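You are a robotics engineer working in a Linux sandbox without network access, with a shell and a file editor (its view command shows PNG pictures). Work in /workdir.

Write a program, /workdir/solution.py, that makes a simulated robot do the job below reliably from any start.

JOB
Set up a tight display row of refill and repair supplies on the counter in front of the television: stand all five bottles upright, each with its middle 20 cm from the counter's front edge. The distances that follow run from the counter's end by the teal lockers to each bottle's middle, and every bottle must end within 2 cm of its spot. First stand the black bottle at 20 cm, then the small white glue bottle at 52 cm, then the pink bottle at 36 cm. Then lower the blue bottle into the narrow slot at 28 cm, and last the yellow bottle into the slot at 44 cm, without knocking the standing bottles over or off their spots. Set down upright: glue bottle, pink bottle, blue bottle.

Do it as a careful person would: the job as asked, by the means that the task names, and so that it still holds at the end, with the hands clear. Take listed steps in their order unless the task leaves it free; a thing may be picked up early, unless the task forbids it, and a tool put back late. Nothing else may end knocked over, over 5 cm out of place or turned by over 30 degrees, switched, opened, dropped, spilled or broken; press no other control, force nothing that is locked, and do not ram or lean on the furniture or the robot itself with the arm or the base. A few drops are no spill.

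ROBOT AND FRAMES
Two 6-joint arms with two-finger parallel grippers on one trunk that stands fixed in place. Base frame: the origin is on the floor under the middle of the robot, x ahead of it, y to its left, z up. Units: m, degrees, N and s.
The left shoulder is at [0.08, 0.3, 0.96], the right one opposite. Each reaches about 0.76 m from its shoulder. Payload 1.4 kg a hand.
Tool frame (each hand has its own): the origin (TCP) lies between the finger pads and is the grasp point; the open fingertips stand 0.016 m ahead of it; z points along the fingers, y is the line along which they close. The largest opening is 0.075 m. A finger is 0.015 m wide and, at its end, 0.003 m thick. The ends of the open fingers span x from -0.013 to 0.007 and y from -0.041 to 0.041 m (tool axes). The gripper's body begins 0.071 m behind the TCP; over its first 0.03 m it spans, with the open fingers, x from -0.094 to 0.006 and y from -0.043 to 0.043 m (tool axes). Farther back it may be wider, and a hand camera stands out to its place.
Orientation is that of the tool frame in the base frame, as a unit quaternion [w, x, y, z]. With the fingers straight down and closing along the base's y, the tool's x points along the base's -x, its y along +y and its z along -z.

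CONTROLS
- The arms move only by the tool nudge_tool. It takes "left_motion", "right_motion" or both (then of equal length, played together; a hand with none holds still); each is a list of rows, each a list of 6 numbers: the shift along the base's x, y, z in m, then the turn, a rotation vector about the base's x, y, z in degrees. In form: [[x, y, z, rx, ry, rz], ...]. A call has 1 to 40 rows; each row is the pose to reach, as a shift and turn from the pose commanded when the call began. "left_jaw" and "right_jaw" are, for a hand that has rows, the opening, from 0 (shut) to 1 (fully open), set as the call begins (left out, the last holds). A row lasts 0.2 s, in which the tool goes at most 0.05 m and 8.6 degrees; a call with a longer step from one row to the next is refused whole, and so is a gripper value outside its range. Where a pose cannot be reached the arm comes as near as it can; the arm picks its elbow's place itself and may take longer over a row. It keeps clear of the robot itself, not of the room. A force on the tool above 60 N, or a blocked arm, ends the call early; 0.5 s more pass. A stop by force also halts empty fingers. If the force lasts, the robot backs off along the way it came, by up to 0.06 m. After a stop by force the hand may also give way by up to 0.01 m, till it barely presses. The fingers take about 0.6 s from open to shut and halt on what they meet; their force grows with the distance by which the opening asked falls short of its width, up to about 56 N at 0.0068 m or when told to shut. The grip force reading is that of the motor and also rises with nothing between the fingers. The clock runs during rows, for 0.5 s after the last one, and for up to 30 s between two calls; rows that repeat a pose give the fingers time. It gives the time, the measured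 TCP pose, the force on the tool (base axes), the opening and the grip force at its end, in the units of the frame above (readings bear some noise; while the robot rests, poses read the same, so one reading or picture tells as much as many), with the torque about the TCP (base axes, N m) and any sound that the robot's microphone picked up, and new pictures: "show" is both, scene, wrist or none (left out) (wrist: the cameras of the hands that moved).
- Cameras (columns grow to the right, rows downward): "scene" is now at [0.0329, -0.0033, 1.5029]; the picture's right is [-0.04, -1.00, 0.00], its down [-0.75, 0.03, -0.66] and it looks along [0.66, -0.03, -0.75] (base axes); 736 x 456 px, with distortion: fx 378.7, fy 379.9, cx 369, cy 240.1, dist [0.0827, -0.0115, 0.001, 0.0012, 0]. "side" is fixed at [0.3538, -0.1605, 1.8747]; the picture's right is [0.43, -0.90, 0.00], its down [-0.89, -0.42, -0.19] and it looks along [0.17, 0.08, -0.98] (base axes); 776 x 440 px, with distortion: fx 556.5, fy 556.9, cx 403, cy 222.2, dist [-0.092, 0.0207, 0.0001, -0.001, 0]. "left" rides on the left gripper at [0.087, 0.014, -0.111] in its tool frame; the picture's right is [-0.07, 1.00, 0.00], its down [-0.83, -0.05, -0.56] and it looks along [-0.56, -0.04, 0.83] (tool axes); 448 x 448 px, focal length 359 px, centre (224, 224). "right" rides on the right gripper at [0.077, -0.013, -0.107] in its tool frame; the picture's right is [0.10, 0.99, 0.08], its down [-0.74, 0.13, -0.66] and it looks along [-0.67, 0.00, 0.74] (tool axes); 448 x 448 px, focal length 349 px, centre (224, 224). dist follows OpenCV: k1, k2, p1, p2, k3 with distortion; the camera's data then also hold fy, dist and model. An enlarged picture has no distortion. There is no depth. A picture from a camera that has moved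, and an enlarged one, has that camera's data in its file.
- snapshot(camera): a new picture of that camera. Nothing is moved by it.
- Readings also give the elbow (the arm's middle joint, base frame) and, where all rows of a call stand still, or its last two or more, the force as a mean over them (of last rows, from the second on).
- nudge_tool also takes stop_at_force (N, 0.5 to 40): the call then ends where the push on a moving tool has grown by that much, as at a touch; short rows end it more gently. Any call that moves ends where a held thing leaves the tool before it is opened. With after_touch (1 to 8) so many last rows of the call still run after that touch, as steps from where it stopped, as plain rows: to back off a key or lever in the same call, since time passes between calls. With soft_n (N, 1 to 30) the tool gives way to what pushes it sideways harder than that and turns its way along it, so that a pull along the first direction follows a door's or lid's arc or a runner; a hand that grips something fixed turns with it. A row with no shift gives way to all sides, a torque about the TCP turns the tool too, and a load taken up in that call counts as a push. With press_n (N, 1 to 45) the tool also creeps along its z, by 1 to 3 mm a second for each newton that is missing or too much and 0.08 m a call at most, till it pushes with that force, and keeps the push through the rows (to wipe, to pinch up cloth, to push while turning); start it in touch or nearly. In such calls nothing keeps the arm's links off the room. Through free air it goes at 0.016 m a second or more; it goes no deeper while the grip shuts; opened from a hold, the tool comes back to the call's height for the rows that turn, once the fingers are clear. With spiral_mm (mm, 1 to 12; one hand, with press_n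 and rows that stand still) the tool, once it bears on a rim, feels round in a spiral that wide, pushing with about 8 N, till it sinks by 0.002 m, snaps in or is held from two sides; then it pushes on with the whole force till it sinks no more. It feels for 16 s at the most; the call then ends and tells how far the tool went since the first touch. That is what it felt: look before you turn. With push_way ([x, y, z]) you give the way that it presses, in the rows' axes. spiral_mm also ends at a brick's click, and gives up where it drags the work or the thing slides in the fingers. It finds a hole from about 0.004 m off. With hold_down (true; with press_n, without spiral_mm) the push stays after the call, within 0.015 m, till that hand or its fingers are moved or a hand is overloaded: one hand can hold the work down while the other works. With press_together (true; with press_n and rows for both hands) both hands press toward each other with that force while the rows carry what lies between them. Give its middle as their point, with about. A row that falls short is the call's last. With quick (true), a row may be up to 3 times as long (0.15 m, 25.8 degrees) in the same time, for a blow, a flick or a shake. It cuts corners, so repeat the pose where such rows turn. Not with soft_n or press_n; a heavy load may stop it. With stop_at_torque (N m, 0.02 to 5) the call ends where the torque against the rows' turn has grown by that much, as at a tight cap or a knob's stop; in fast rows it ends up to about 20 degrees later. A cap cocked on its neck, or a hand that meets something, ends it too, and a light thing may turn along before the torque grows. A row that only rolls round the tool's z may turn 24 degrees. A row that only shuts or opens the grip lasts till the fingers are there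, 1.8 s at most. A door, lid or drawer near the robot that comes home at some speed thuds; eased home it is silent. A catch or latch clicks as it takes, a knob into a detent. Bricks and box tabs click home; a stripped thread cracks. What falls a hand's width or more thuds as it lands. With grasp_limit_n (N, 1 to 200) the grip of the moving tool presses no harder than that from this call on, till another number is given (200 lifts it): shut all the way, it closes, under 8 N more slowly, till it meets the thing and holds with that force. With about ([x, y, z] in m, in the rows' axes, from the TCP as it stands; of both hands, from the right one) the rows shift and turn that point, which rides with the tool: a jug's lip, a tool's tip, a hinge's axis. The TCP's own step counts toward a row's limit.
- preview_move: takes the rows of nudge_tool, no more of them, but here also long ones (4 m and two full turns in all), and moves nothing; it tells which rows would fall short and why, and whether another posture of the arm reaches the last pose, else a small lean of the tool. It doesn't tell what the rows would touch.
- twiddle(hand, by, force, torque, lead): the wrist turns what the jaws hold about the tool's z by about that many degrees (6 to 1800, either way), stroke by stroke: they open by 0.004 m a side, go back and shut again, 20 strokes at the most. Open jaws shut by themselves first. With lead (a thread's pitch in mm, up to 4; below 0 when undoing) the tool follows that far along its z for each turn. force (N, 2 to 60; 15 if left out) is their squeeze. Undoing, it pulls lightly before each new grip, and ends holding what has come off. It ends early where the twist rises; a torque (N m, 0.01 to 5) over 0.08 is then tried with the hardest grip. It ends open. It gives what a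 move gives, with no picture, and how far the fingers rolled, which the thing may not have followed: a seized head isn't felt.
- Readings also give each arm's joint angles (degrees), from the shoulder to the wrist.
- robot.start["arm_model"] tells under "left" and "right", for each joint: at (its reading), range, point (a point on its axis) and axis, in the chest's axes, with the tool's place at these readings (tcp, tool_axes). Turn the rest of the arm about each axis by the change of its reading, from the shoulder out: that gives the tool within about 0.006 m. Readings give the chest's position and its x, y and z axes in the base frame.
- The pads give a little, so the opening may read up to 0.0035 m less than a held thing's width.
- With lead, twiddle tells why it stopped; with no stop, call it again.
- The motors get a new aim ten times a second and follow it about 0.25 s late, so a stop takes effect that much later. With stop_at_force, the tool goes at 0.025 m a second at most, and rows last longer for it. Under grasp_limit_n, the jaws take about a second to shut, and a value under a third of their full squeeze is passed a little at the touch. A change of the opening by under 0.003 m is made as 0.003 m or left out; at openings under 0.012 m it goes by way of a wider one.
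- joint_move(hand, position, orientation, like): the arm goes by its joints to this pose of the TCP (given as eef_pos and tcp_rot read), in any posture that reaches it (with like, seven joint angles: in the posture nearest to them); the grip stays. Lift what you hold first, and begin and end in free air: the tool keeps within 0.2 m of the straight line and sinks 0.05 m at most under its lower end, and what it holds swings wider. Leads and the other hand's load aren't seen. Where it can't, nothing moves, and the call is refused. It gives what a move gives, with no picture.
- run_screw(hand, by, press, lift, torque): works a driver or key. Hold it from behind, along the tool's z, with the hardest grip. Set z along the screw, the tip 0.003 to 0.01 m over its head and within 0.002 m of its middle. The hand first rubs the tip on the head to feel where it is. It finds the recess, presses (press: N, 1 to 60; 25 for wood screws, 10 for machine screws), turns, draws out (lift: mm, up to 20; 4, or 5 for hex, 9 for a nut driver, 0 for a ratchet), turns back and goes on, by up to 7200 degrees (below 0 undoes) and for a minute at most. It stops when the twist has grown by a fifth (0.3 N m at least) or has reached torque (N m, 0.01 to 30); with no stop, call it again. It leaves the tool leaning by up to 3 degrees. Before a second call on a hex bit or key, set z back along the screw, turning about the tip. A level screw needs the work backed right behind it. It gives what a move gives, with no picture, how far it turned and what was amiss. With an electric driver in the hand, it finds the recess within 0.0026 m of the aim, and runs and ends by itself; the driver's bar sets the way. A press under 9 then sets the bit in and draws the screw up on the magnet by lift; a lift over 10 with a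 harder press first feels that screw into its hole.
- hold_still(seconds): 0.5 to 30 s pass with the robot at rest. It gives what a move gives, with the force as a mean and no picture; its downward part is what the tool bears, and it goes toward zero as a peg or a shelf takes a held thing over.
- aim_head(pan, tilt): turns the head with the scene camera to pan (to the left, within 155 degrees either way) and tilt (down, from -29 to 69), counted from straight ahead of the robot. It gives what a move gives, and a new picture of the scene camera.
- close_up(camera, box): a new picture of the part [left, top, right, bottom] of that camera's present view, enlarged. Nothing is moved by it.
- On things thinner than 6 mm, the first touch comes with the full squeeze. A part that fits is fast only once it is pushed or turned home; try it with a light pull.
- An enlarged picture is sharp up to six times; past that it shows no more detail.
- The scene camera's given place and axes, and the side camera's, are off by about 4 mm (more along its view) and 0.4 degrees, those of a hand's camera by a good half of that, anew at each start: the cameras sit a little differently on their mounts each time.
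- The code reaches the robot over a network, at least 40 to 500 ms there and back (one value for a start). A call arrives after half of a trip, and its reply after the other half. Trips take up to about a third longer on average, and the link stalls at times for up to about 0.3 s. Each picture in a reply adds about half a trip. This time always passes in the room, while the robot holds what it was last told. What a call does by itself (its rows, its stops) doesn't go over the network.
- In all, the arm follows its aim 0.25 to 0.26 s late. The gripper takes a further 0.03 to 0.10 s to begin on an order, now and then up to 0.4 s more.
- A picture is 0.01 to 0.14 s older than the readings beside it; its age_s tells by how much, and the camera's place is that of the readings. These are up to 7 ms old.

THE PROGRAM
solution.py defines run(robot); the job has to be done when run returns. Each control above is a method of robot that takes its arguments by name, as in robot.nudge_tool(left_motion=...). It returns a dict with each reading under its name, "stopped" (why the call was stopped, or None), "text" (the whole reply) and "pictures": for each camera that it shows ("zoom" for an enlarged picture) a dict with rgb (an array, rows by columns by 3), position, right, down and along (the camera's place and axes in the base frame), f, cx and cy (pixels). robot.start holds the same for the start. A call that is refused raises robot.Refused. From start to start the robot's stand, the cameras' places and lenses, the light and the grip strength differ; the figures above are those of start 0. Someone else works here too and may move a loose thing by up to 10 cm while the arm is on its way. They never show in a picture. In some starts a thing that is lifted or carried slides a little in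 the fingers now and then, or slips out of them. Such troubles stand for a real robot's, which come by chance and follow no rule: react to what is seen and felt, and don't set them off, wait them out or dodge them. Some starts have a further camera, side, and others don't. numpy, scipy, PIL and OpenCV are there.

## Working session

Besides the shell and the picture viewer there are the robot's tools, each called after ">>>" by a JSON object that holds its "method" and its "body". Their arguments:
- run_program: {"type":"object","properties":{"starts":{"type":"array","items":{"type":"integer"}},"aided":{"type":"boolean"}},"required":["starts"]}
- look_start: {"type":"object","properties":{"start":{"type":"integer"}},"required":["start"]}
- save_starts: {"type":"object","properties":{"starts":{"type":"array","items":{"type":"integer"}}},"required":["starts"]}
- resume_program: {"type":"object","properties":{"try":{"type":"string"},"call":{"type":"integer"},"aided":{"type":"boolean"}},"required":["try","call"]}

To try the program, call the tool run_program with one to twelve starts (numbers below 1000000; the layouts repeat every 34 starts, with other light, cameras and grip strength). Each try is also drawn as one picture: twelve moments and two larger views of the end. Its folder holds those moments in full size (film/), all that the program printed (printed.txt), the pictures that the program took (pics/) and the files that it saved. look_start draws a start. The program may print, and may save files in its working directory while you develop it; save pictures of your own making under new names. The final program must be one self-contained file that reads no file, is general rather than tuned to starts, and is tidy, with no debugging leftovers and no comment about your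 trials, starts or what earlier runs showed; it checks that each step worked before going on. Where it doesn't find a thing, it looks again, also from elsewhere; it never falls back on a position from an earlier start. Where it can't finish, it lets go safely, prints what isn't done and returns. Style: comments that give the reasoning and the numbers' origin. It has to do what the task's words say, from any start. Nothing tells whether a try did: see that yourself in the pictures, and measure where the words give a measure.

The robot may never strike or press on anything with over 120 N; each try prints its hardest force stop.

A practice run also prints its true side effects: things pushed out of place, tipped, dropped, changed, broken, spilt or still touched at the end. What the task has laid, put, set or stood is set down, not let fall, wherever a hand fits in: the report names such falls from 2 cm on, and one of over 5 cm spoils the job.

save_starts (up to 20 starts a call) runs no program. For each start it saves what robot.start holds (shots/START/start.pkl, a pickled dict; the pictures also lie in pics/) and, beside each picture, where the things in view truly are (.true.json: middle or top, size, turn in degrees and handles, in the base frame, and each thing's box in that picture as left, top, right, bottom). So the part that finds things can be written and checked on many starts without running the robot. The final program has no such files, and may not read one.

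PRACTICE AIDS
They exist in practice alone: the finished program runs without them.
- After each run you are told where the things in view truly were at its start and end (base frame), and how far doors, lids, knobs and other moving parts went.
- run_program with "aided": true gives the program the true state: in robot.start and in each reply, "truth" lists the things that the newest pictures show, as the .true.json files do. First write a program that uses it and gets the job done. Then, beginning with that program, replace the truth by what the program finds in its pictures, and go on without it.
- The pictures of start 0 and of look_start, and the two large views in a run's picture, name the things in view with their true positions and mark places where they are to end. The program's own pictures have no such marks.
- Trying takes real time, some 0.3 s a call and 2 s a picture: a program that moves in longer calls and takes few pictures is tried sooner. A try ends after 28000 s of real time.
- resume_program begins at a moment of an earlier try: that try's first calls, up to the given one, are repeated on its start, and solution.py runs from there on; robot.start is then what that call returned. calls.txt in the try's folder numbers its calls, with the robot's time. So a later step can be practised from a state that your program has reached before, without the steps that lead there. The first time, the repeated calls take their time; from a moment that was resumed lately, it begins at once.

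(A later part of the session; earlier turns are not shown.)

View /workdir/dev/sheet0.png

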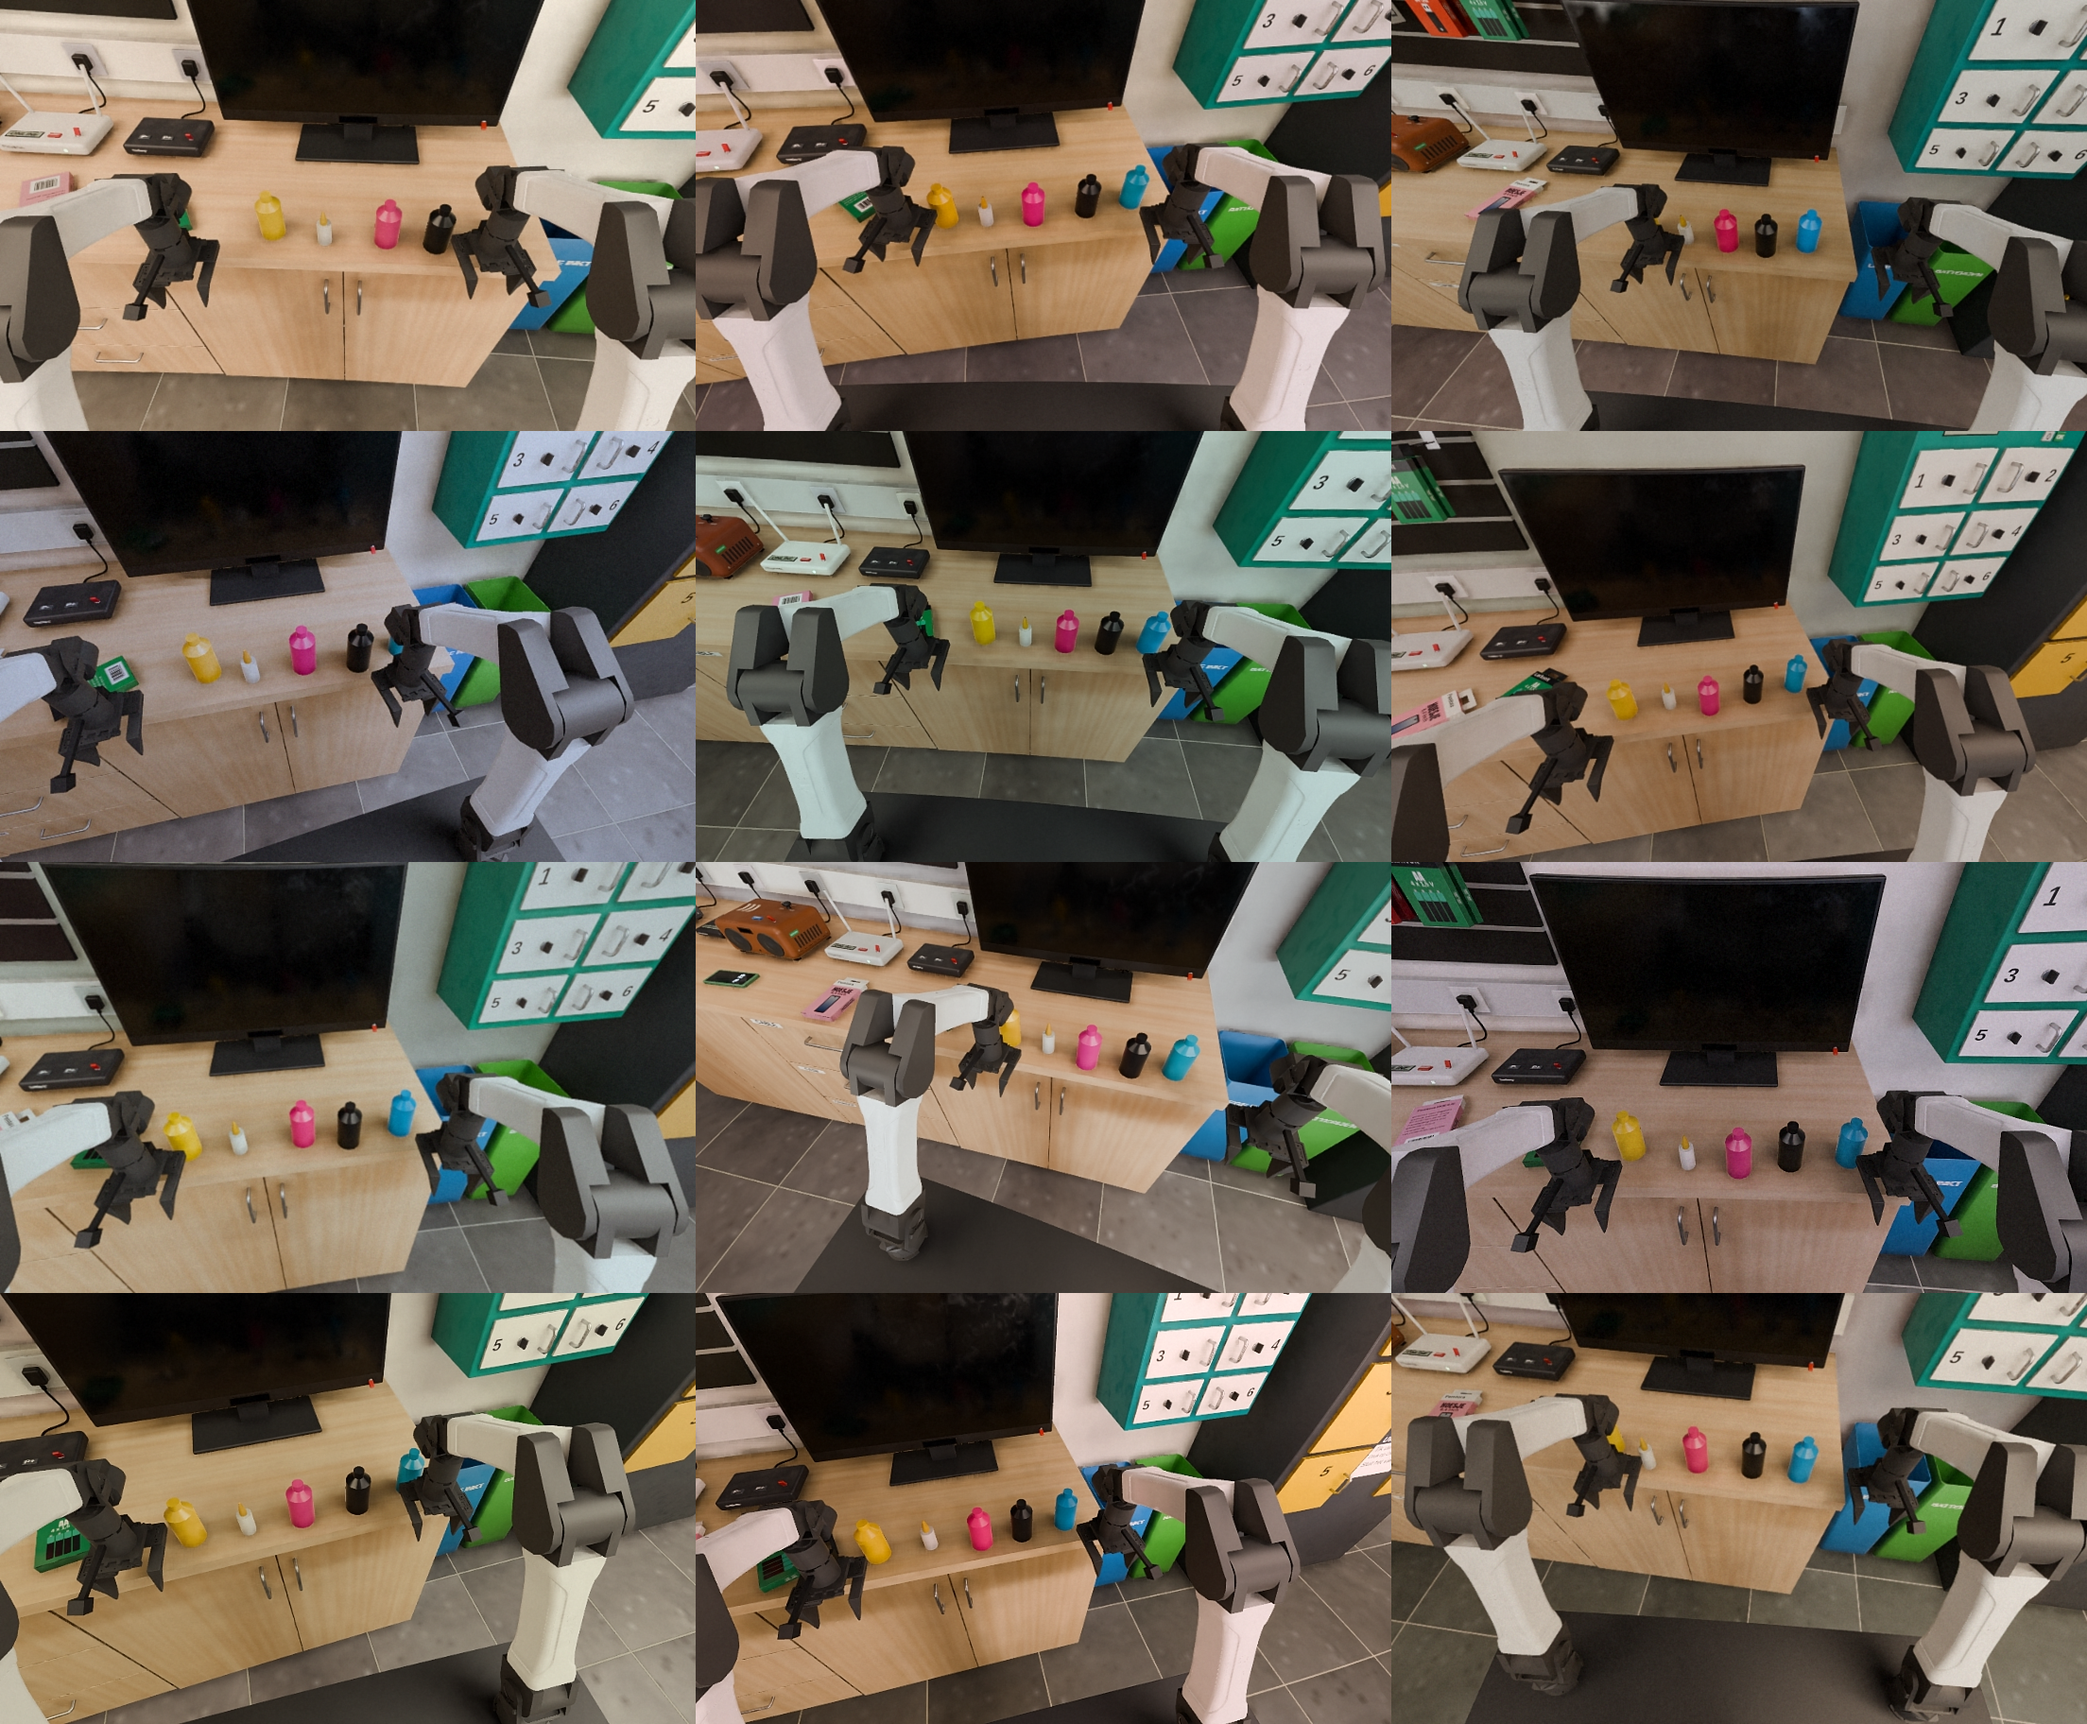

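```bash
cd /workdir; cat > dev/cams.py <<'E'
import pickle,json,glob,numpy as np
from scipy.spatial.transform import Rotation as R
np.set_printoptions(precision=3,suppress=True,linewidth=200)
for s in range(0,34,2):
    d=pickle.load(open(f'shots/{s}/start.pkl','rb'))
    o=f'{s} '
    for h in ('left','right'):
        q=d[h+'_tcp_rot'];M=R.from_quat(q[1:]+q[:1]).as_matrix()
        c=d['pictures'][h]
        o+=f"{M.T@(c['position']-d[h+'_eef_pos'])} {M.T@c['along']} {c['f']} | "
    print(o,d['pictures']['scene']['position'],d['pictures']['side']['position'])
import cv2,scipy;print(cv2.__version__,scipy.__version__,np.__version__)
E
python3 dev/cams.py
cat > solution.py <<'E'
import numpy as np, pickle
from scipy.spatial.transform import Rotation as R
def rot(r,h):
    q=r[h+'_tcp_rot']; return R.from_quat(list(q[1:])+[q[0]])
def ori(head,pitch):
    return R.from_euler('z',head,degrees=True)*R.from_euler('y',90+pitch,degrees=True)
def run(robot):
    print([a for a in dir(robot) if not a.startswith('_')])
    r=robot.start
    log=[r]
    cmd={h:(np.array(r[h+'_eef_pos']),rot(r,h)) for h in('left','right')}
    def go(**t):
        n=2
        for h,(p,o) in t.items():
            n=max(n,int(np.ceil(np.linalg.norm(np.array(p)-cmd[h][0])/0.03)),int(np.ceil(np.degrees((o*cmd[h][1].inv()).magnitude())/7)))
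        a={}
        for h,(p,o) in t.items():
            dp=np.array(p)-cmd[h][0]; dr=(o*cmd[h][1].inv()).as_rotvec(degrees=True)
            a[h+'_motion']=[list(dp*k/n)+list(dr*k/n) for k in range(1,n+1)]
            cmd[h]=(np.array(p),o)
        r=robot.nudge_tool(**a); log.append(r)
        print(r['text'])
        return r
    def pic(c):
        r=robot.snapshot(camera=c); log.append(r); return r['pictures'][c]
    def zoom(c,cam,P,half):
        d=np.array(P)-cam['position']; z=d@cam['along']
        u=cam['cx']+cam['f']*(d@cam['right'])/z; v=cam['cy']+cam['f']*(d@cam['down'])/z
        w=cam['f']*half/z
        r=robot.close_up(camera=c,box=[int(u-w),int(v-w),int(u+w),int(v+w)]); log.append(r)
        print({k:(v if k!='rgb' else v.shape) for k,v in r['pictures']['zoom'].items()})
        return r
    go(left=([0.36,0.32,1.08],ori(0,80)),right=([0.36,-0.32,1.08],ori(0,80)))
    go(left=([0.33,0.58,1.10],ori(30,40)),right=([0.30,-0.62,1.10],ori(-40,40)))
    r=robot.aim_head(pan=-8,tilt=48); log.append(r); print(r['text']); print(r.keys())
    cam=r['pictures']['scene']
    r=zoom('scene',cam,[0.537,-0.109,0.937],0.09); print(r['text'])
    zoom('scene',cam,[0.541,0.028,0.925],0.08)
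    zoom('scene',cam,[0.50,-0.40,0.88],0.14)
    zoom('scene',cam,[0.55,-0.1,0.88],0.38)
    go(left=([0.42,0.1,1.15],ori(-70,20)))
    cam=pic('scene'); side=pic('side')
    zoom('scene',cam,[0.39,0.18,1.16],0.15)
    zoom('side',side,[0.39,0.18,1.16],0.15)
    go(left=([0.42,0.1,1.15],ori(-70,20)*R.from_euler('z',50,degrees=True)))
    zoom('scene',cam,[0.39,0.18,1.16],0.15)
    go(left=([0.42,0.1,1.15],ori(-70,20)*R.from_euler('z',-45,degrees=True)))
    zoom('scene',cam,[0.39,0.18,1.16],0.15)
    go(left=([0.45,0.17,1.1],ori(-15,20)))
    go(left=([0.49,0.167,0.99],ori(-15,20)))
    pic('left');pic('scene')
    zoom('scene',cam,[0.5,0.16,0.97],0.15)
    print(robot.preview_move(left_motion=[[0.2,0,0,0,0,0],[0.3,0,0,0,0,0],[0.4,0,0,0,0,0]]))
    pickle.dump(log,open('log.pkl','wb'))
E
```

```text
0 [ 0.088  0.014 -0.111] [-0.557 -0.039  0.829] 358.9 | [ 0.077 -0.014 -0.107] [-0.67   0.005  0.743] 349.0 |  [ 0.033 -0.003  1.503] [ 0.354 -0.161  1.875]
2 [ 0.084  0.005 -0.111] [-0.562 -0.077  0.823] 358.9 | [ 0.082 -0.013 -0.111] [-0.658  0.107  0.745] 346.1 |  [0.036 0.007 1.509] [ 0.569 -0.12   1.878]
4 [ 0.083  0.014 -0.108] [-0.649 -0.103  0.753] 290.7 | [ 0.087 -0.009 -0.108] [-0.62   0.069  0.782] 303.1 |  [0.031 0.006 1.501] [ 0.464 -0.044  1.867]
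6 [ 0.085  0.01  -0.111] [-0.668 -0.087  0.739] 290.9 | [ 0.082 -0.003 -0.106] [-0.554  0.101  0.826] 323.4 |  [ 0.039 -0.008  1.514] [0.664 0.165 1.83 ]
8 [ 0.084  0.008 -0.108] [-0.605 -0.049  0.794] 334.4 | [ 0.081 -0.01  -0.106] [-0.649  0.001  0.761] 289.2 |  [ 0.041 -0.002  1.518] [ 0.281 -0.061  1.834]
10 [ 0.082  0.009 -0.107] [-0.56  -0.111  0.821] 334.1 | [ 0.084 -0.003 -0.11 ] [-0.607  0.094  0.789] 336.9 |  [ 0.035 -0.017  1.509] [ 0.179 -0.144  2.152]
12 [ 0.081  0.01  -0.108] [-0.545 -0.069  0.836] 334.7 | [ 0.082 -0.007 -0.109] [-0.628  0.099  0.772] 348.5 |  [0.039 0.002 1.513] [ 0.301 -0.019  1.871]
14 [ 0.077  0.007 -0.107] [-0.647 -0.019  0.763] 302.2 | [ 0.086 -0.009 -0.111] [-0.609 -0.009  0.793] 318.2 |  [0.032 0.04  1.518] [ 0.614 -0.19   1.899]
16 [ 0.079  0.007 -0.107] [-0.646 -0.06   0.761] 346.4 | [ 0.082 -0.007 -0.107] [-0.629  0.126  0.767] 337.6 |  [ 0.041 -0.015  1.521] [ 0.282 -0.158  1.855]
18 [ 0.084  0.004 -0.108] [-0.556 -0.097  0.826] 337.5 | [ 0.081 -0.004 -0.107] [-0.539  0.107  0.836] 343.0 |  [0.041 0.003 1.519] [ 0.232 -0.013  1.815]
20 [ 0.085  0.002 -0.109] [-0.669 -0.061  0.741] 313.7 | [ 0.082 -0.013 -0.107] [-0.645  0.056  0.762] 326.2 |  [ 0.031 -0.002  1.501] [0.274 0.195 1.851]
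22 [ 0.081  0.014 -0.112] [-0.548 -0.023  0.836] 313.1 | [ 0.083 -0.005 -0.106] [-0.608  0.018  0.794] 294.1 |  [ 0.04  -0.013  1.518] [0.466 0.053 1.856]
24 [ 0.084  0.012 -0.107] [-0.576 -0.083  0.813] 293.1 | [ 0.081 -0.006 -0.112] [-0.646  0.049  0.762] 289.1 |  [ 0.033 -0.012  1.505] [0.658 0.168 1.844]
26 [ 0.084  0.013 -0.108] [-0.642 -0.084  0.762] 307.6 | [ 0.084 -0.005 -0.109] [-0.655  0.134  0.743] 298.8 |  [ 0.021 -0.022  1.492] [0.629 0.121 1.855]
28 [ 0.077  0.009 -0.107] [-0.674 -0.072  0.735] 321.9 | [ 0.081 -0.007 -0.106] [-0.65   0.034  0.759] 318.5 |  [ 0.041 -0.013  1.52 ] [0.709 0.123 1.827]
30 [ 0.089  0.005 -0.111] [-0.614  0.004  0.79 ] 335.2 | [ 0.083 -0.012 -0.106] [-0.622  0.119  0.774] 291.2 |  [ 0.037 -0.017  1.512] [ 0.45  -0.265  1.824]
32 [ 0.08   0.011 -0.106] [-0.568 -0.026  0.822] 325.0 | [ 0.08  -0.006 -0.106] [-0.632  0.028  0.774] 311.1 |  [ 0.039 -0.004  1.513] [0.346 0.048 1.853]
4.12.0 1.16.1 2.3.5
```

>>> {"method": "run_program", "body": {"starts": [0], "aided": true}}

```text
start 0: the program ran to its end; ended at 22 s after 22 calls; force stops 0; side effects: none; picture: runs/003_start0/film.png
truly, at the start (base frame, m): black ink bottle middle [0.52, -0.216, 0.937], turned 80.0 degrees; demo counter top top [0.831, 0.662, 0.878], turned -95.0 degrees; screen glue bottle middle [0.541, 0.028, 0.925], turned 79.0 degrees; magenta ink bottle middle [0.537, -0.109, 0.937], turned 93.0 degrees; cyan ink bottle middle [0.54, -0.356, 0.937], turned 97.0 degrees; yellow ink bottle middle [0.572, 0.145, 0.937], turned 81.0 degrees; AA battery pack middle [0.639, 0.404, 0.888], turned -65.0 degrees; demo counter speaker right door middle [0.491, -0.236, 0.467], turned to 0.0 degrees (shut 0.0, open 110.0); demo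 counter speaker left door middle [0.53, 0.211, 0.467], turned to 0.0 degrees (shut 0.0, open 110.0)
truly, at the end (base frame, m): black ink bottle middle [0.52, -0.216, 0.937], turned 80.0 degrees; demo counter top top [0.831, 0.662, 0.878], turned -95.0 degrees; screen glue bottle middle [0.541, 0.028, 0.925], turned 79.0 degrees; magenta ink bottle middle [0.537, -0.109, 0.937], turned 93.0 degrees; cyan ink bottle middle [0.54, -0.356, 0.937], turned 97.0 degrees; yellow ink bottle middle [0.572, 0.145, 0.937], turned 81.0 degrees; AA battery pack middle [0.639, 0.404, 0.888], turned -65.0 degrees; media box power switch middle [0.874, 0.387, 0.926], turned to 0.0 degrees (shut 0.0, open 50.0)
truly, parts that move: demo counter speaker right door turns from 0 (shut) to 110 (open) degrees: 0 at the start, 0 to 0 on the way, 0 at the end; demo counter speaker left door turns from 0 (shut) to 110 (open) degrees: 0 at the start, 0 to 0 on the way, 0 at the end; media box power switch turns from 0 (shut) to 50 (open) degrees: 0 at the start, 0 to 0 on the way, 0 at the end
ft_torque: [0.06, 0.11, 0.08]
left_grip_width: 0.075
left_finger_force: 0.2
left_joint angles: [18.5, 0.3, 0.0, 132.1, -22.3, 93.4, 1.5]
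left_elbow: [0.0802, 0.2931, 1.2241]
right_eef_pos: [0.3, -0.6162, 1.0882]
right_tcp_rot: [0.394, 0.309, 0.853, -0.149]
right_force: [0.4, 1.1, 1.1]
right_ft_torque: [0.01, 0.11, 0.0]
right_grip_width: 0.075
right_finger_force: 0.0
right_joint angles: [-56.6, -4.5, 0.0, 95.7, 40.1, 77.9, -11.3]
right_elbow: [0.0599, -0.299, 1.2231]
left joints allow a turn about the tool's z of: [120.0, -110.0]
chest position: [0.0001, -0.0001, 0.9601]
chest axes: [[1.0, 0.0, 0.0], [0.0, 1.0, 0.0], [0.0, 0.0, 1.0]]
head pan, tilt: [-8.1, 48.0]
{'position': array([ 0.0328, -0.0112,  1.5039]), 'right': array([-0.1404, -0.9901,  0.    ]), 'down': array([-0.736 ,  0.1043, -0.6689]), 'along': array([ 0.6623, -0.0939, -0.7434]), 'f': 1052.0, 'cx': 720.9, 'cy': 182.4, 'age_s': 0.039, 'rgb': (454, 736, 3)}
{'stopped': None, 'text': 'left hand would fall short: row 2, 3 (row 2: the arm is stretched; short by 0.019 m and 0.0 degrees; no clear posture reaches the last pose from here)', 'left hand would fall short': 'row 2, 3 (row 2: the arm is stretched; short by 0.019 m and 0.0 degrees; no clear posture reaches the last pose from here)', 'truth': [{'name': 'black ink bottle', 'centre': [0.52, -0.216, 0.937], 'size': [0.054, 0.054, 0.117], 'yaw': 80.0, 'tilt': 0, 'foot_top_z': [0.878, 0.995]}, {'name': 'demo counter top', 'top': [0.831, 0.662, 0.878], 'size': [2.26, 0.54], 'yaw': -95.0}, {'name': 'screen glue bottle', 'centre': [0.541, 0.028, 0.925], 'size': [0.031, 0.031, 0.092], 'yaw': 79.0, 'tilt': 0, 'foot_top_z': [0.878, 0.971]}, {'name': 'magenta ink bottle', 'centre': [0.537, -0.109, 0.937], 'size': [0.054, 0.054, 0.117], 'yaw': 93.0, 'tilt': 0, 'foot_top_z': [0.878, 0.995]}, {'name': 'cyan ink bottle', 'centre': [0.54, -0.356, 0.937], 'size': [0.054, 0.054, 0.117], 'yaw': 97.0, 'tilt': 0, 'foot_top_z':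 [0.878, 0.995]}, {'name': 'yellow ink bottle', 'centre': [0.572, 0.145, 0.937], 'size': [0.054, 0.054, 0.117], 'yaw': 81.0, 'tilt': 0, 'foot_top_z': [0.878, 0.995]}, {'name': 'AA battery pack', 'centre': [0.639, 0.404, 0.888], 'size': [0.095, 0.02, 0.162], 'yaw': -65.0, 'tilt': 90, 'foot_top_z': [0.878, 0.898]}, {'name': 'media box power switch', 'centre': [0.874, 0.387, 0.926], 'handles': [[0.87, 0.388, 0.933]], 'moves': 'turns', 'axis': [0.09, 1.0, 0.0], 'pivot': [0.877, 0.387, 0.918], 'now': 0.0, 'shut_open': [0.0, 50.0]}], 'pictures': {}}
```

```bash
cd /workdir; ls -R runs/003_start0; cat runs/003_start0/calls.txt | cut -c1-200; cut -c1-400 runs/003_start0/printed.txt | head -120
```

```text
runs/003_start0:
calls.txt
film
film.png
log.pkl
pics
printed.txt
solution.py

runs/003_start0/film:
00_0s.png
01_0s.png
02_6s.png
03_6s.png
04_11s.png
05_11s.png
06_17s.png
07_17s.png
08_21s.png
09_21s.png
10_22s.png
11_22s.png

runs/003_start0/pics:
000_left.json
000_left.png
000_right.json
000_right.png
000_scene.json
000_scene.png
000_side.json
000_side.png
003_scene.json
003_scene.png
004_zoom.json
004_zoom.png
005_zoom.json
005_zoom.png
006_zoom.json
006_zoom.png
007_zoom.json
007_zoom.png
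009_scene.json
009_scene.png
010_side.json
010_side.png
011_zoom.json
011_zoom.png
012_zoom.json
012_zoom.png
014_zoom.json
014_zoom.png
017_zoom.json
017_zoom.png
020_left.json
020_left.png
021_scene.json
021_scene.png
022_zoom.json
022_zoom.png
1 2.0 s nudge_tool
2 4.8 s nudge_tool
3 6.0 s aim_head
4 6.1 s close_up
5 6.3 s close_up
6 6.5 s close_up
7 6.6 s close_up
8 10.7 s nudge_tool
9 10.8 s snapshot
10 11.0 s snapshot
11 11.2 s close_up
12 11.3 s close_up
13 13.6 s nudge_tool
14 13.7 s close_up
15 17.2 s nudge_tool
16 17.3 s close_up
17 19.8 s nudge_tool
18 21.2 s nudge_tool
19 21.3 s snapshot
20 21.5 s snapshot
21 21.6 s close_up
22 21.8 s preview_move
['Refused', 'start']
clock: 2.0
left_eef_pos: [0.3626, 0.3176, 1.0609]
left_tcp_rot: [0.075, -0.003, 0.997, 0.001]
left_force: [-0.4, -0.4, -2.1]
left_ft_torque: [0.03, -0.02, 0.05]
left_grip_width: 0.075
left_finger_force: 0.1
left_joint angles: [-3.1, 11.7, 0.0, 71.9, 87.7, 89.6, -2.8]
left_elbow: [0.1328, 0.304, 1.218]
left hand out of reach, approached as far as the arm can: row 7 (row 7: joint 4 at its end (1 is at the shoulder); short by 0.015 m and 0.0 degrees)
right_eef_pos: [0.3631, -0.3166, 1.0602]
right_tcp_rot: [0.077, 0.0, 0.997, -0.002]
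right_force: [2.4, 0.6, -1.5]
right_ft_torque: [-0.02, -0.06, 0.01]
right_grip_width: 0.075
right_finger_force: 0.0
right_joint angles: [-2.8, 11.6, 0.0, 72.3, 87.3, 89.8, -2.8]
right_elbow: [0.133, -0.3041, 1.219]
right hand out of reach, approached as far as the arm can: row 7 (row 7: joint 4 at its end (1 is at the shoulder); short by 0.016 m and 1.0 degrees)
left joints allow a turn about the tool's z of: [120.0, -130.0]
right joints allow a turn about the tool's z of: [120.0, -120.0]
chest position: [0.0001, -0.0001, 0.9601]
chest axes: [[1.0, 0.0, 0.0], [0.0, 1.0, 0.0], [0.0, 0.0, 1.0]]
head pan, tilt: [-2.4, 48.7]
clock: 4.8
left_eef_pos: [0.3318, 0.5783, 1.0864]
left_tcp_rot: [0.405, -0.229, 0.879, 0.11]
left_force: [-1.6, -1.7, -1.8]
left_ft_torque: [0.03, 0.09, 0.02]
left_grip_width: 0.075
left_finger_force: 0.0
left_joint angles: [-50.8, -5.5, 0.0, 96.7, 41.2, 74.3, -14.6]
left_elbow: [0.0569, 0.296, 1.223]
right_eef_pos: [0.3001, -0.6162, 1.0882]
right_tcp_rot: [0.394, 0.309, 0.853, -0.149]
right_force: [1.4, 0.1, 3.5]
right_ft_torque: [0.03, 0.11, -0.02]
right_grip_width: 0.075
right_finger_force: 0.0
right_joint angles: [-56.6, -4.5, 0.0, 95.8, 40.1, 77.8, -11.3]
right_elbow: [0.0599, -0.299, 1.2231]
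left joints allow a turn about the tool's z of: [100.0, -130.0]
right joints allow a turn about the tool's z of: [130.0, -110.0]
chest position: [0.0001, -0.0001, 0.9601]
chest axes: [[1.0, 0.0, 0.0], [0.0, 1.0, 0.0], [0.0, 0.0, 1.0]]
head pan, tilt: [-2.4, 48.7]
clock: 6.0
left_eef_pos: [0.3318, 0.5783, 1.0864]
left_tcp_rot: [0.405, -0.229, 0.879, 0.11]
left_force: [0.5, -0.2, 1.8]
left_ft_torque: [0.01, 0.07, -0.01]
left_grip_width: 0.075
left_finger_force: 0.0
left_joint angles: [-50.8, -5.5, 0.0, 96.7, 41.1, 74.3, -14.6]
left_elbow: [0.0569, 0.296, 1.223]
right_eef_pos: [0.3, -0.6162, 1.0882]
right_tcp_rot: [0.394, 0.309, 0.853, -0.149]
right_force: [0.1, -0.5, 2.6]
right_ft_torque: [0.01, 0.07, -0.02]
right_grip_width: 0.075
right_finger_force: 0.1
right_joint angles: [-56.6, -4.5, 0.0, 95.7, 40.1, 77.9, -11.3]
right_elbow: [0.0599, -0.299, 1.2231]
chest position: [0.0001, -0.0001, 0.9601]
chest axes: [[1.0, 0.0, 0.0], [0.0, 1.0, 0.0], [0.0, 0.0, 1.0]]
head pan, tilt: [-8.1, 48.0]
dict_keys(['stopped', 'text', 'clock', 'left_eef_pos', 'left_tcp_rot', 'left_force', 'left_ft_torque', 'left_grip_width', 'left_finger_force', 'left_joint angles', 'left_elbow', 'right_eef_pos', 'right_tcp_rot', 'right_force', 'right_ft_torque', 'right_grip_width', 'right_finger_force', 'right_joint angles', 'right_elbow', 'chest position', 'chest axes', 'head pan, tilt', 'truth', 'pictures'])
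{'position': array([ 0.0328, -0.0112,  1.5039]), 'right': array([-0.1403, -0.9901,  0.    ]), 'down': array([-0.736 ,  0.1043, -0.6689]), 'along': array([ 0.6623, -0.0939, -0.7434]), 'f': 1943.2, 'cx': 304.1, 'cy': 235.3, 'age_s': 0.025, 'rgb': (454, 736, 3)}
5.13 times; it has an f, cx and cy of its own
{'position': array([ 0.0328, -0.0112,  1.5039]), 'right': array([-0.1404, -0.9901,  0.    ]), 'down': array([-0.736 ,  0.1043, -0.6689]), 'along': array([ 0.6623, -0.0939, -0.7434]), 'f': 2160.6, 'cx': 680.5, 'cy': 182.6, 'age_s': 0.028, 'rgb': (454, 736, 3)}
{'position': array([ 0.0328, -0.0112,  1.5039]), 'right': array([-0.1404, -0.9901,  0.    ]), 'down': array([-0.736 ,  0.1043, -0.6689]), 'along': array([ 0.6623, -0.0939, -0.7434]), 'f': 1337.4, 'cx': -145.5, 'cy': 175.3, 'age_s': 0.031, 'rgb': (454, 736, 3)}
{'position': array([ 0.0328, -0.0112,  1.5039]), 'right': array([-0.1404, -0.9901,  0.    ]), 'down': array([-0.736 ,  0.1043, -0.6689]), 'along': array([ 0.6623, -0.0939, -0.7434]), 'f': 497.5, 'cx': 360.1, 'cy': 212.0, 'age_s': 0.024, 'rgb': (454, 736, 3)}
clock: 10.7
left_eef_pos: [0.4221, 0.1015, 1.1355]
left_tcp_rot: [0.469, 0.468, 0.676, -0.323]
left_force: [-6.4, 1.7, -5.3]
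left_ft_torque: [0.06, 0.03, 0.05]
left_grip_width: 0.075
left_finger_force: 0.2
left_joint angles: [12.2, -1.6, 0.0, 93.1, 33.3, 38.1, -28.8]
left_elbow: [0.072, 0.2969, 1.2239]
right_eef_pos: [0.2999, -0.6163, 1.0882]
right_tcp_rot: [0.394, 0.309, 0.853, -0.149]
right_force: [0.2, 1.3, 1.7]
right_ft_torque: [0.0, 0.08, -0.02]
right_grip_width: 0.075
right_finger_force: 0.1
right_joint angles: [-56.6, -4.5, 0.0, 95.7, 40.1, 77.9, -11.3]
right_elbow: [0.0599, -0.299, 1.2231]
left joints allow a turn about the tool's z of: [90.0, -150.0]
chest position: [0.0001, -0.0001, 0.9601]
chest axes: [[1.0, 0.0, 0.0], [0.0, 1.0, 0.0], [0.0, 0.0, 1.0]]
head pan, tilt: [-8.1, 48.0]
{'position': array([ 0.0328, -0.0112,  1.5039]), 'right': array([-0.1404, -0.9901,  0.    ]), 'down': array([-0.736 ,  0.1043, -0.6689]), 'along': array([ 0.6623, -0.0939, -0.7434]), 'f': 729.8, 'cx': 723.6, 'cy': 247.2, 'age_s': 0.039, 'rgb': (454, 736, 3)}
{'position': array([ 0.3538, -0.1605,  1.8747]), 'right': array([ 0.429 , -0.9033,  0.    ]), 'down': array([-0.8873, -0.4214, -0.1874]), 'along': array([ 0.1693,  0.0804, -0.9823]), 'f': 1047.0, 'cx': 807.5, 'cy': 283.4, 'age_s': 0.082, 'rgb': (443, 776, 3)}
clock: 13.6
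left_eef_pos: [0.4231, 0.0995, 1.1344]
left_tcp_rot: [0.56, 0.709, 0.416, -0.099]
left_force: [3.5, 0.3, 2.9]
left_ft_torque: [0.0, 0.14, -0.01]
left_grip_width: 0.075
left_finger_force: 0.1
left_joint angles: [15.1, -8.8, 0.0, 103.7, 28.1, 40.3, -75.8]
left_elbow: [0.04, 0.3051, 1.2209]
right_eef_pos: [0.3, -0.6162, 1.0882]
right_tcp_rot: [0.394, 0.309, 0.853, -0.149]
right_force: [0.1, 0.3, 1.8]
right_ft_torque: [0.02, 0.04, -0.04]
right_grip_width: 0.075
right_finger_force: 0.1
right_joint angles: [-56.6, -4.5, 0.0, 95.7, 40.1, 77.9, -11.3]
right_elbow: [0.0599, -0.299, 1.2231]
left joints allow a turn about the tool's z of: [40.0, -200.0]
chest position: [0.0001, -0.0001, 0.9601]
chest axes: [[1.0, 0.0, 0.0], [0.0, 1.0, 0.0], [0.0, 0.0, 1.0]]
head pan, tilt: [-8.1, 48.0]
{'position': array([ 0.0328, -0.0112,  1.5039]), 'right': array([-0.1404, -0.9901,  0.    ]), 'down': array([-0.736 ,  0.1043, -0.6689]), 'along': array([ 0.6623, -0.0939, -0.7434]), 'f': 729.8, 'cx': 723.6, 'cy': 247.2, 'age_s': 0.019, 'rgb': (454, 736, 3)}
clock: 17.2
left_eef_pos: [0.4203, 0.0985, 1.1352]
```

View /workdir/runs/003_start0/film.png

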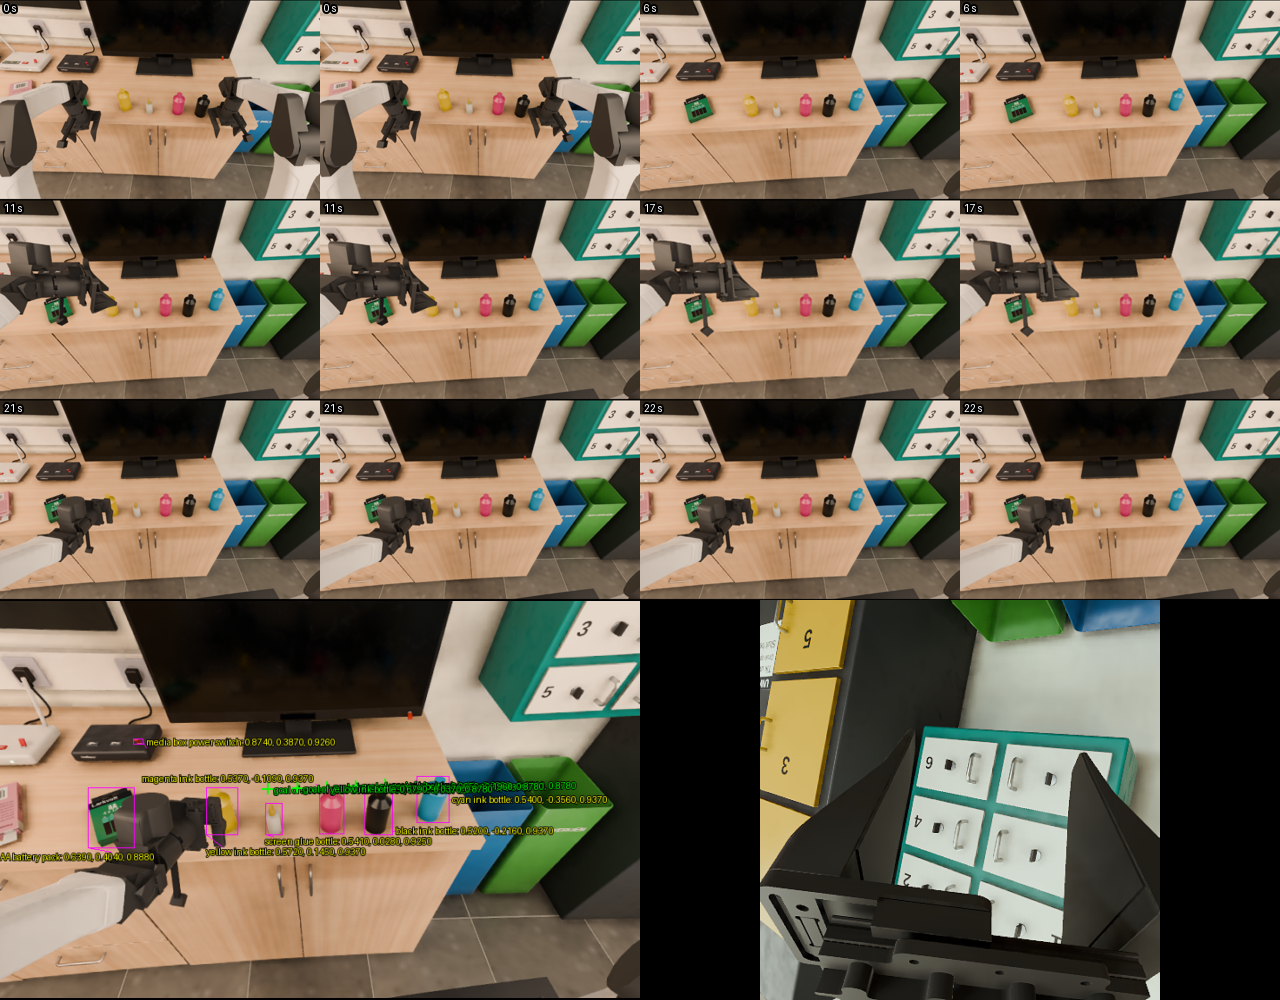

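```bash
cd /workdir; cat > dev/sheet.py <<'E'
import sys
from PIL import Image, ImageDraw
out=sys.argv[1]; cols=int(sys.argv[2]); sc=float(sys.argv[3]); fs=sys.argv[4:]
ims=[Image.open(f).convert('RGB') for f in fs]
ims=[i.resize((int(i.width*sc),int(i.height*sc)),Image.LANCZOS) for i in ims]
w=max(i.width for i in ims);h=max(i.height for i in ims)
im=Image.new('RGB',(w*cols,h*((len(ims)+cols-1)//cols)))
for k,i in enumerate(ims):
    im.paste(i,(w*(k%cols),h*(k//cols)))
    ImageDraw.Draw(im).text((w*(k%cols)+3,h*(k//cols)+3),fs[k].replace('runs/','').replace('pics/',''),fill=(0,255,0))
im.save(out)
E
P=runs/003_start0/pics; python3 dev/sheet.py dev/a.png 2 1 $P/004_zoom.png $P/005_zoom.png $P/006_zoom.png $P/007_zoom.png;  python3 dev/sheet.py dev/b.png 2 1 $P/011_zoom.png $P/012_zoom.png $P/014_zoom.png $P/017_zoom.png $P/020_left.png $P/022_zoom.png
```

```text
(no output)
```

View /workdir/dev/a.png

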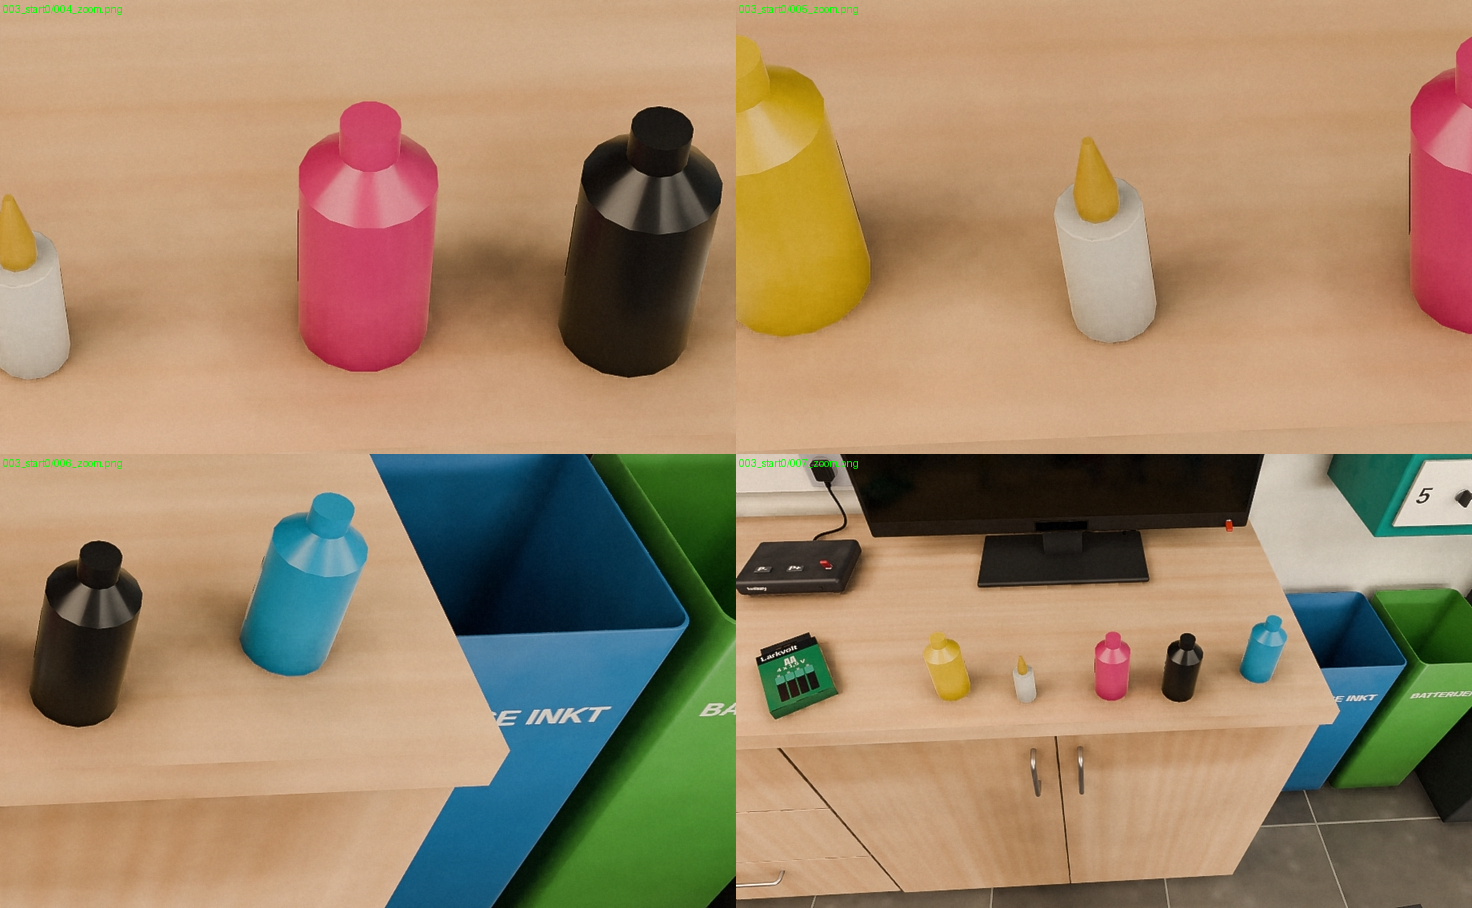

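View /workdir/dev/b.png

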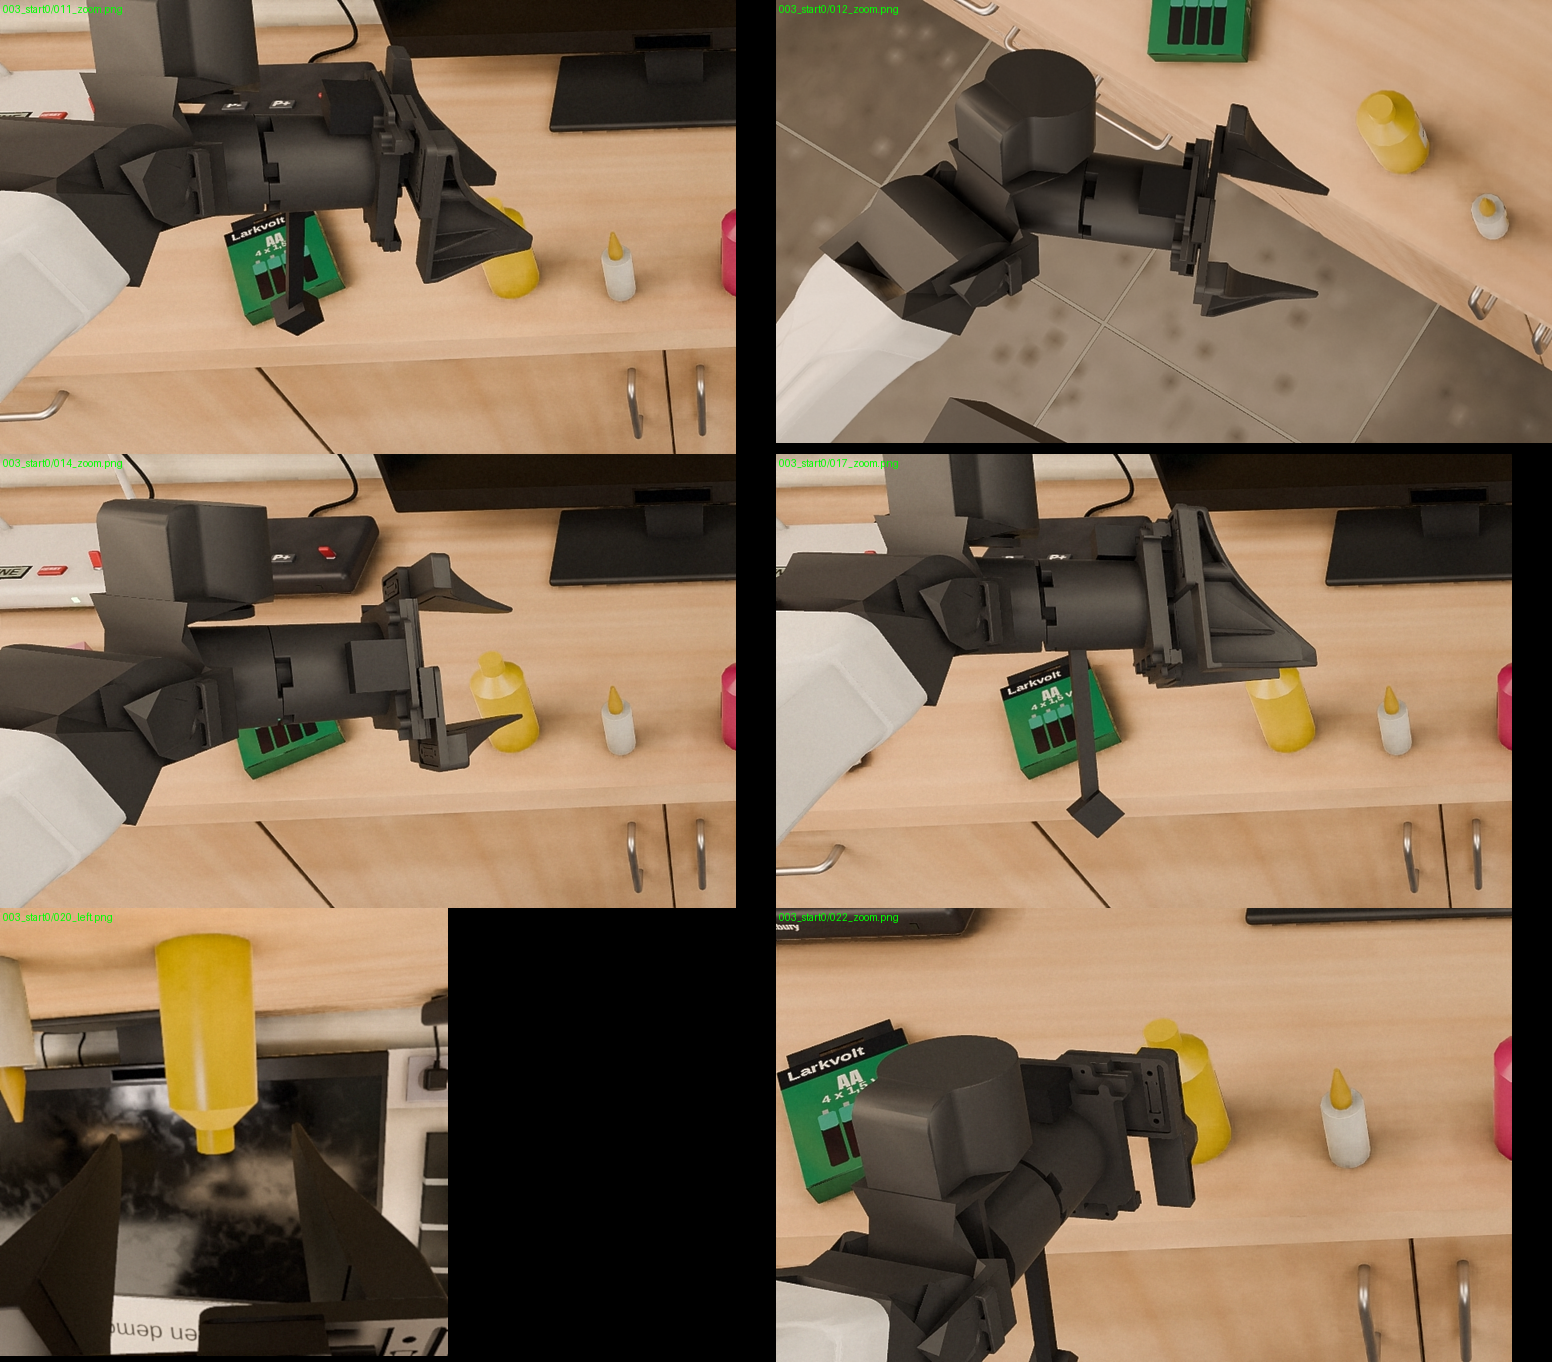

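>>> {"method": "save_starts", "body": {"starts": [34,41,75,50,66,1000,54321,777777]}}

```text
shots/34: start.pkl, pics/000_scene.true.json, pics/000_right.true.json, pics/000_left.true.json, pics/000_side.true.json
shots/41: start.pkl, pics/000_scene.true.json, pics/000_right.true.json, pics/000_left.true.json, pics/000_side.true.json
shots/75: start.pkl, pics/000_scene.true.json, pics/000_right.true.json, pics/000_left.true.json, pics/000_side.true.json
shots/50: start.pkl, pics/000_scene.true.json, pics/000_right.true.json, pics/000_left.true.json, pics/000_side.true.json
shots/66: start.pkl, pics/000_scene.true.json, pics/000_right.true.json, pics/000_left.true.json, pics/000_side.true.json
shots/1000: start.pkl, pics/000_scene.true.json, pics/000_right.true.json, pics/000_left.true.json, pics/000_side.true.json
shots/54321: start.pkl, pics/000_scene.true.json, pics/000_right.true.json, pics/000_left.true.json, pics/000_side.true.json
shots/777777: start.pkl, pics/000_scene.true.json, pics/000_right.true.json, pics/000_left.true.json, pics/000_side.true.json
```

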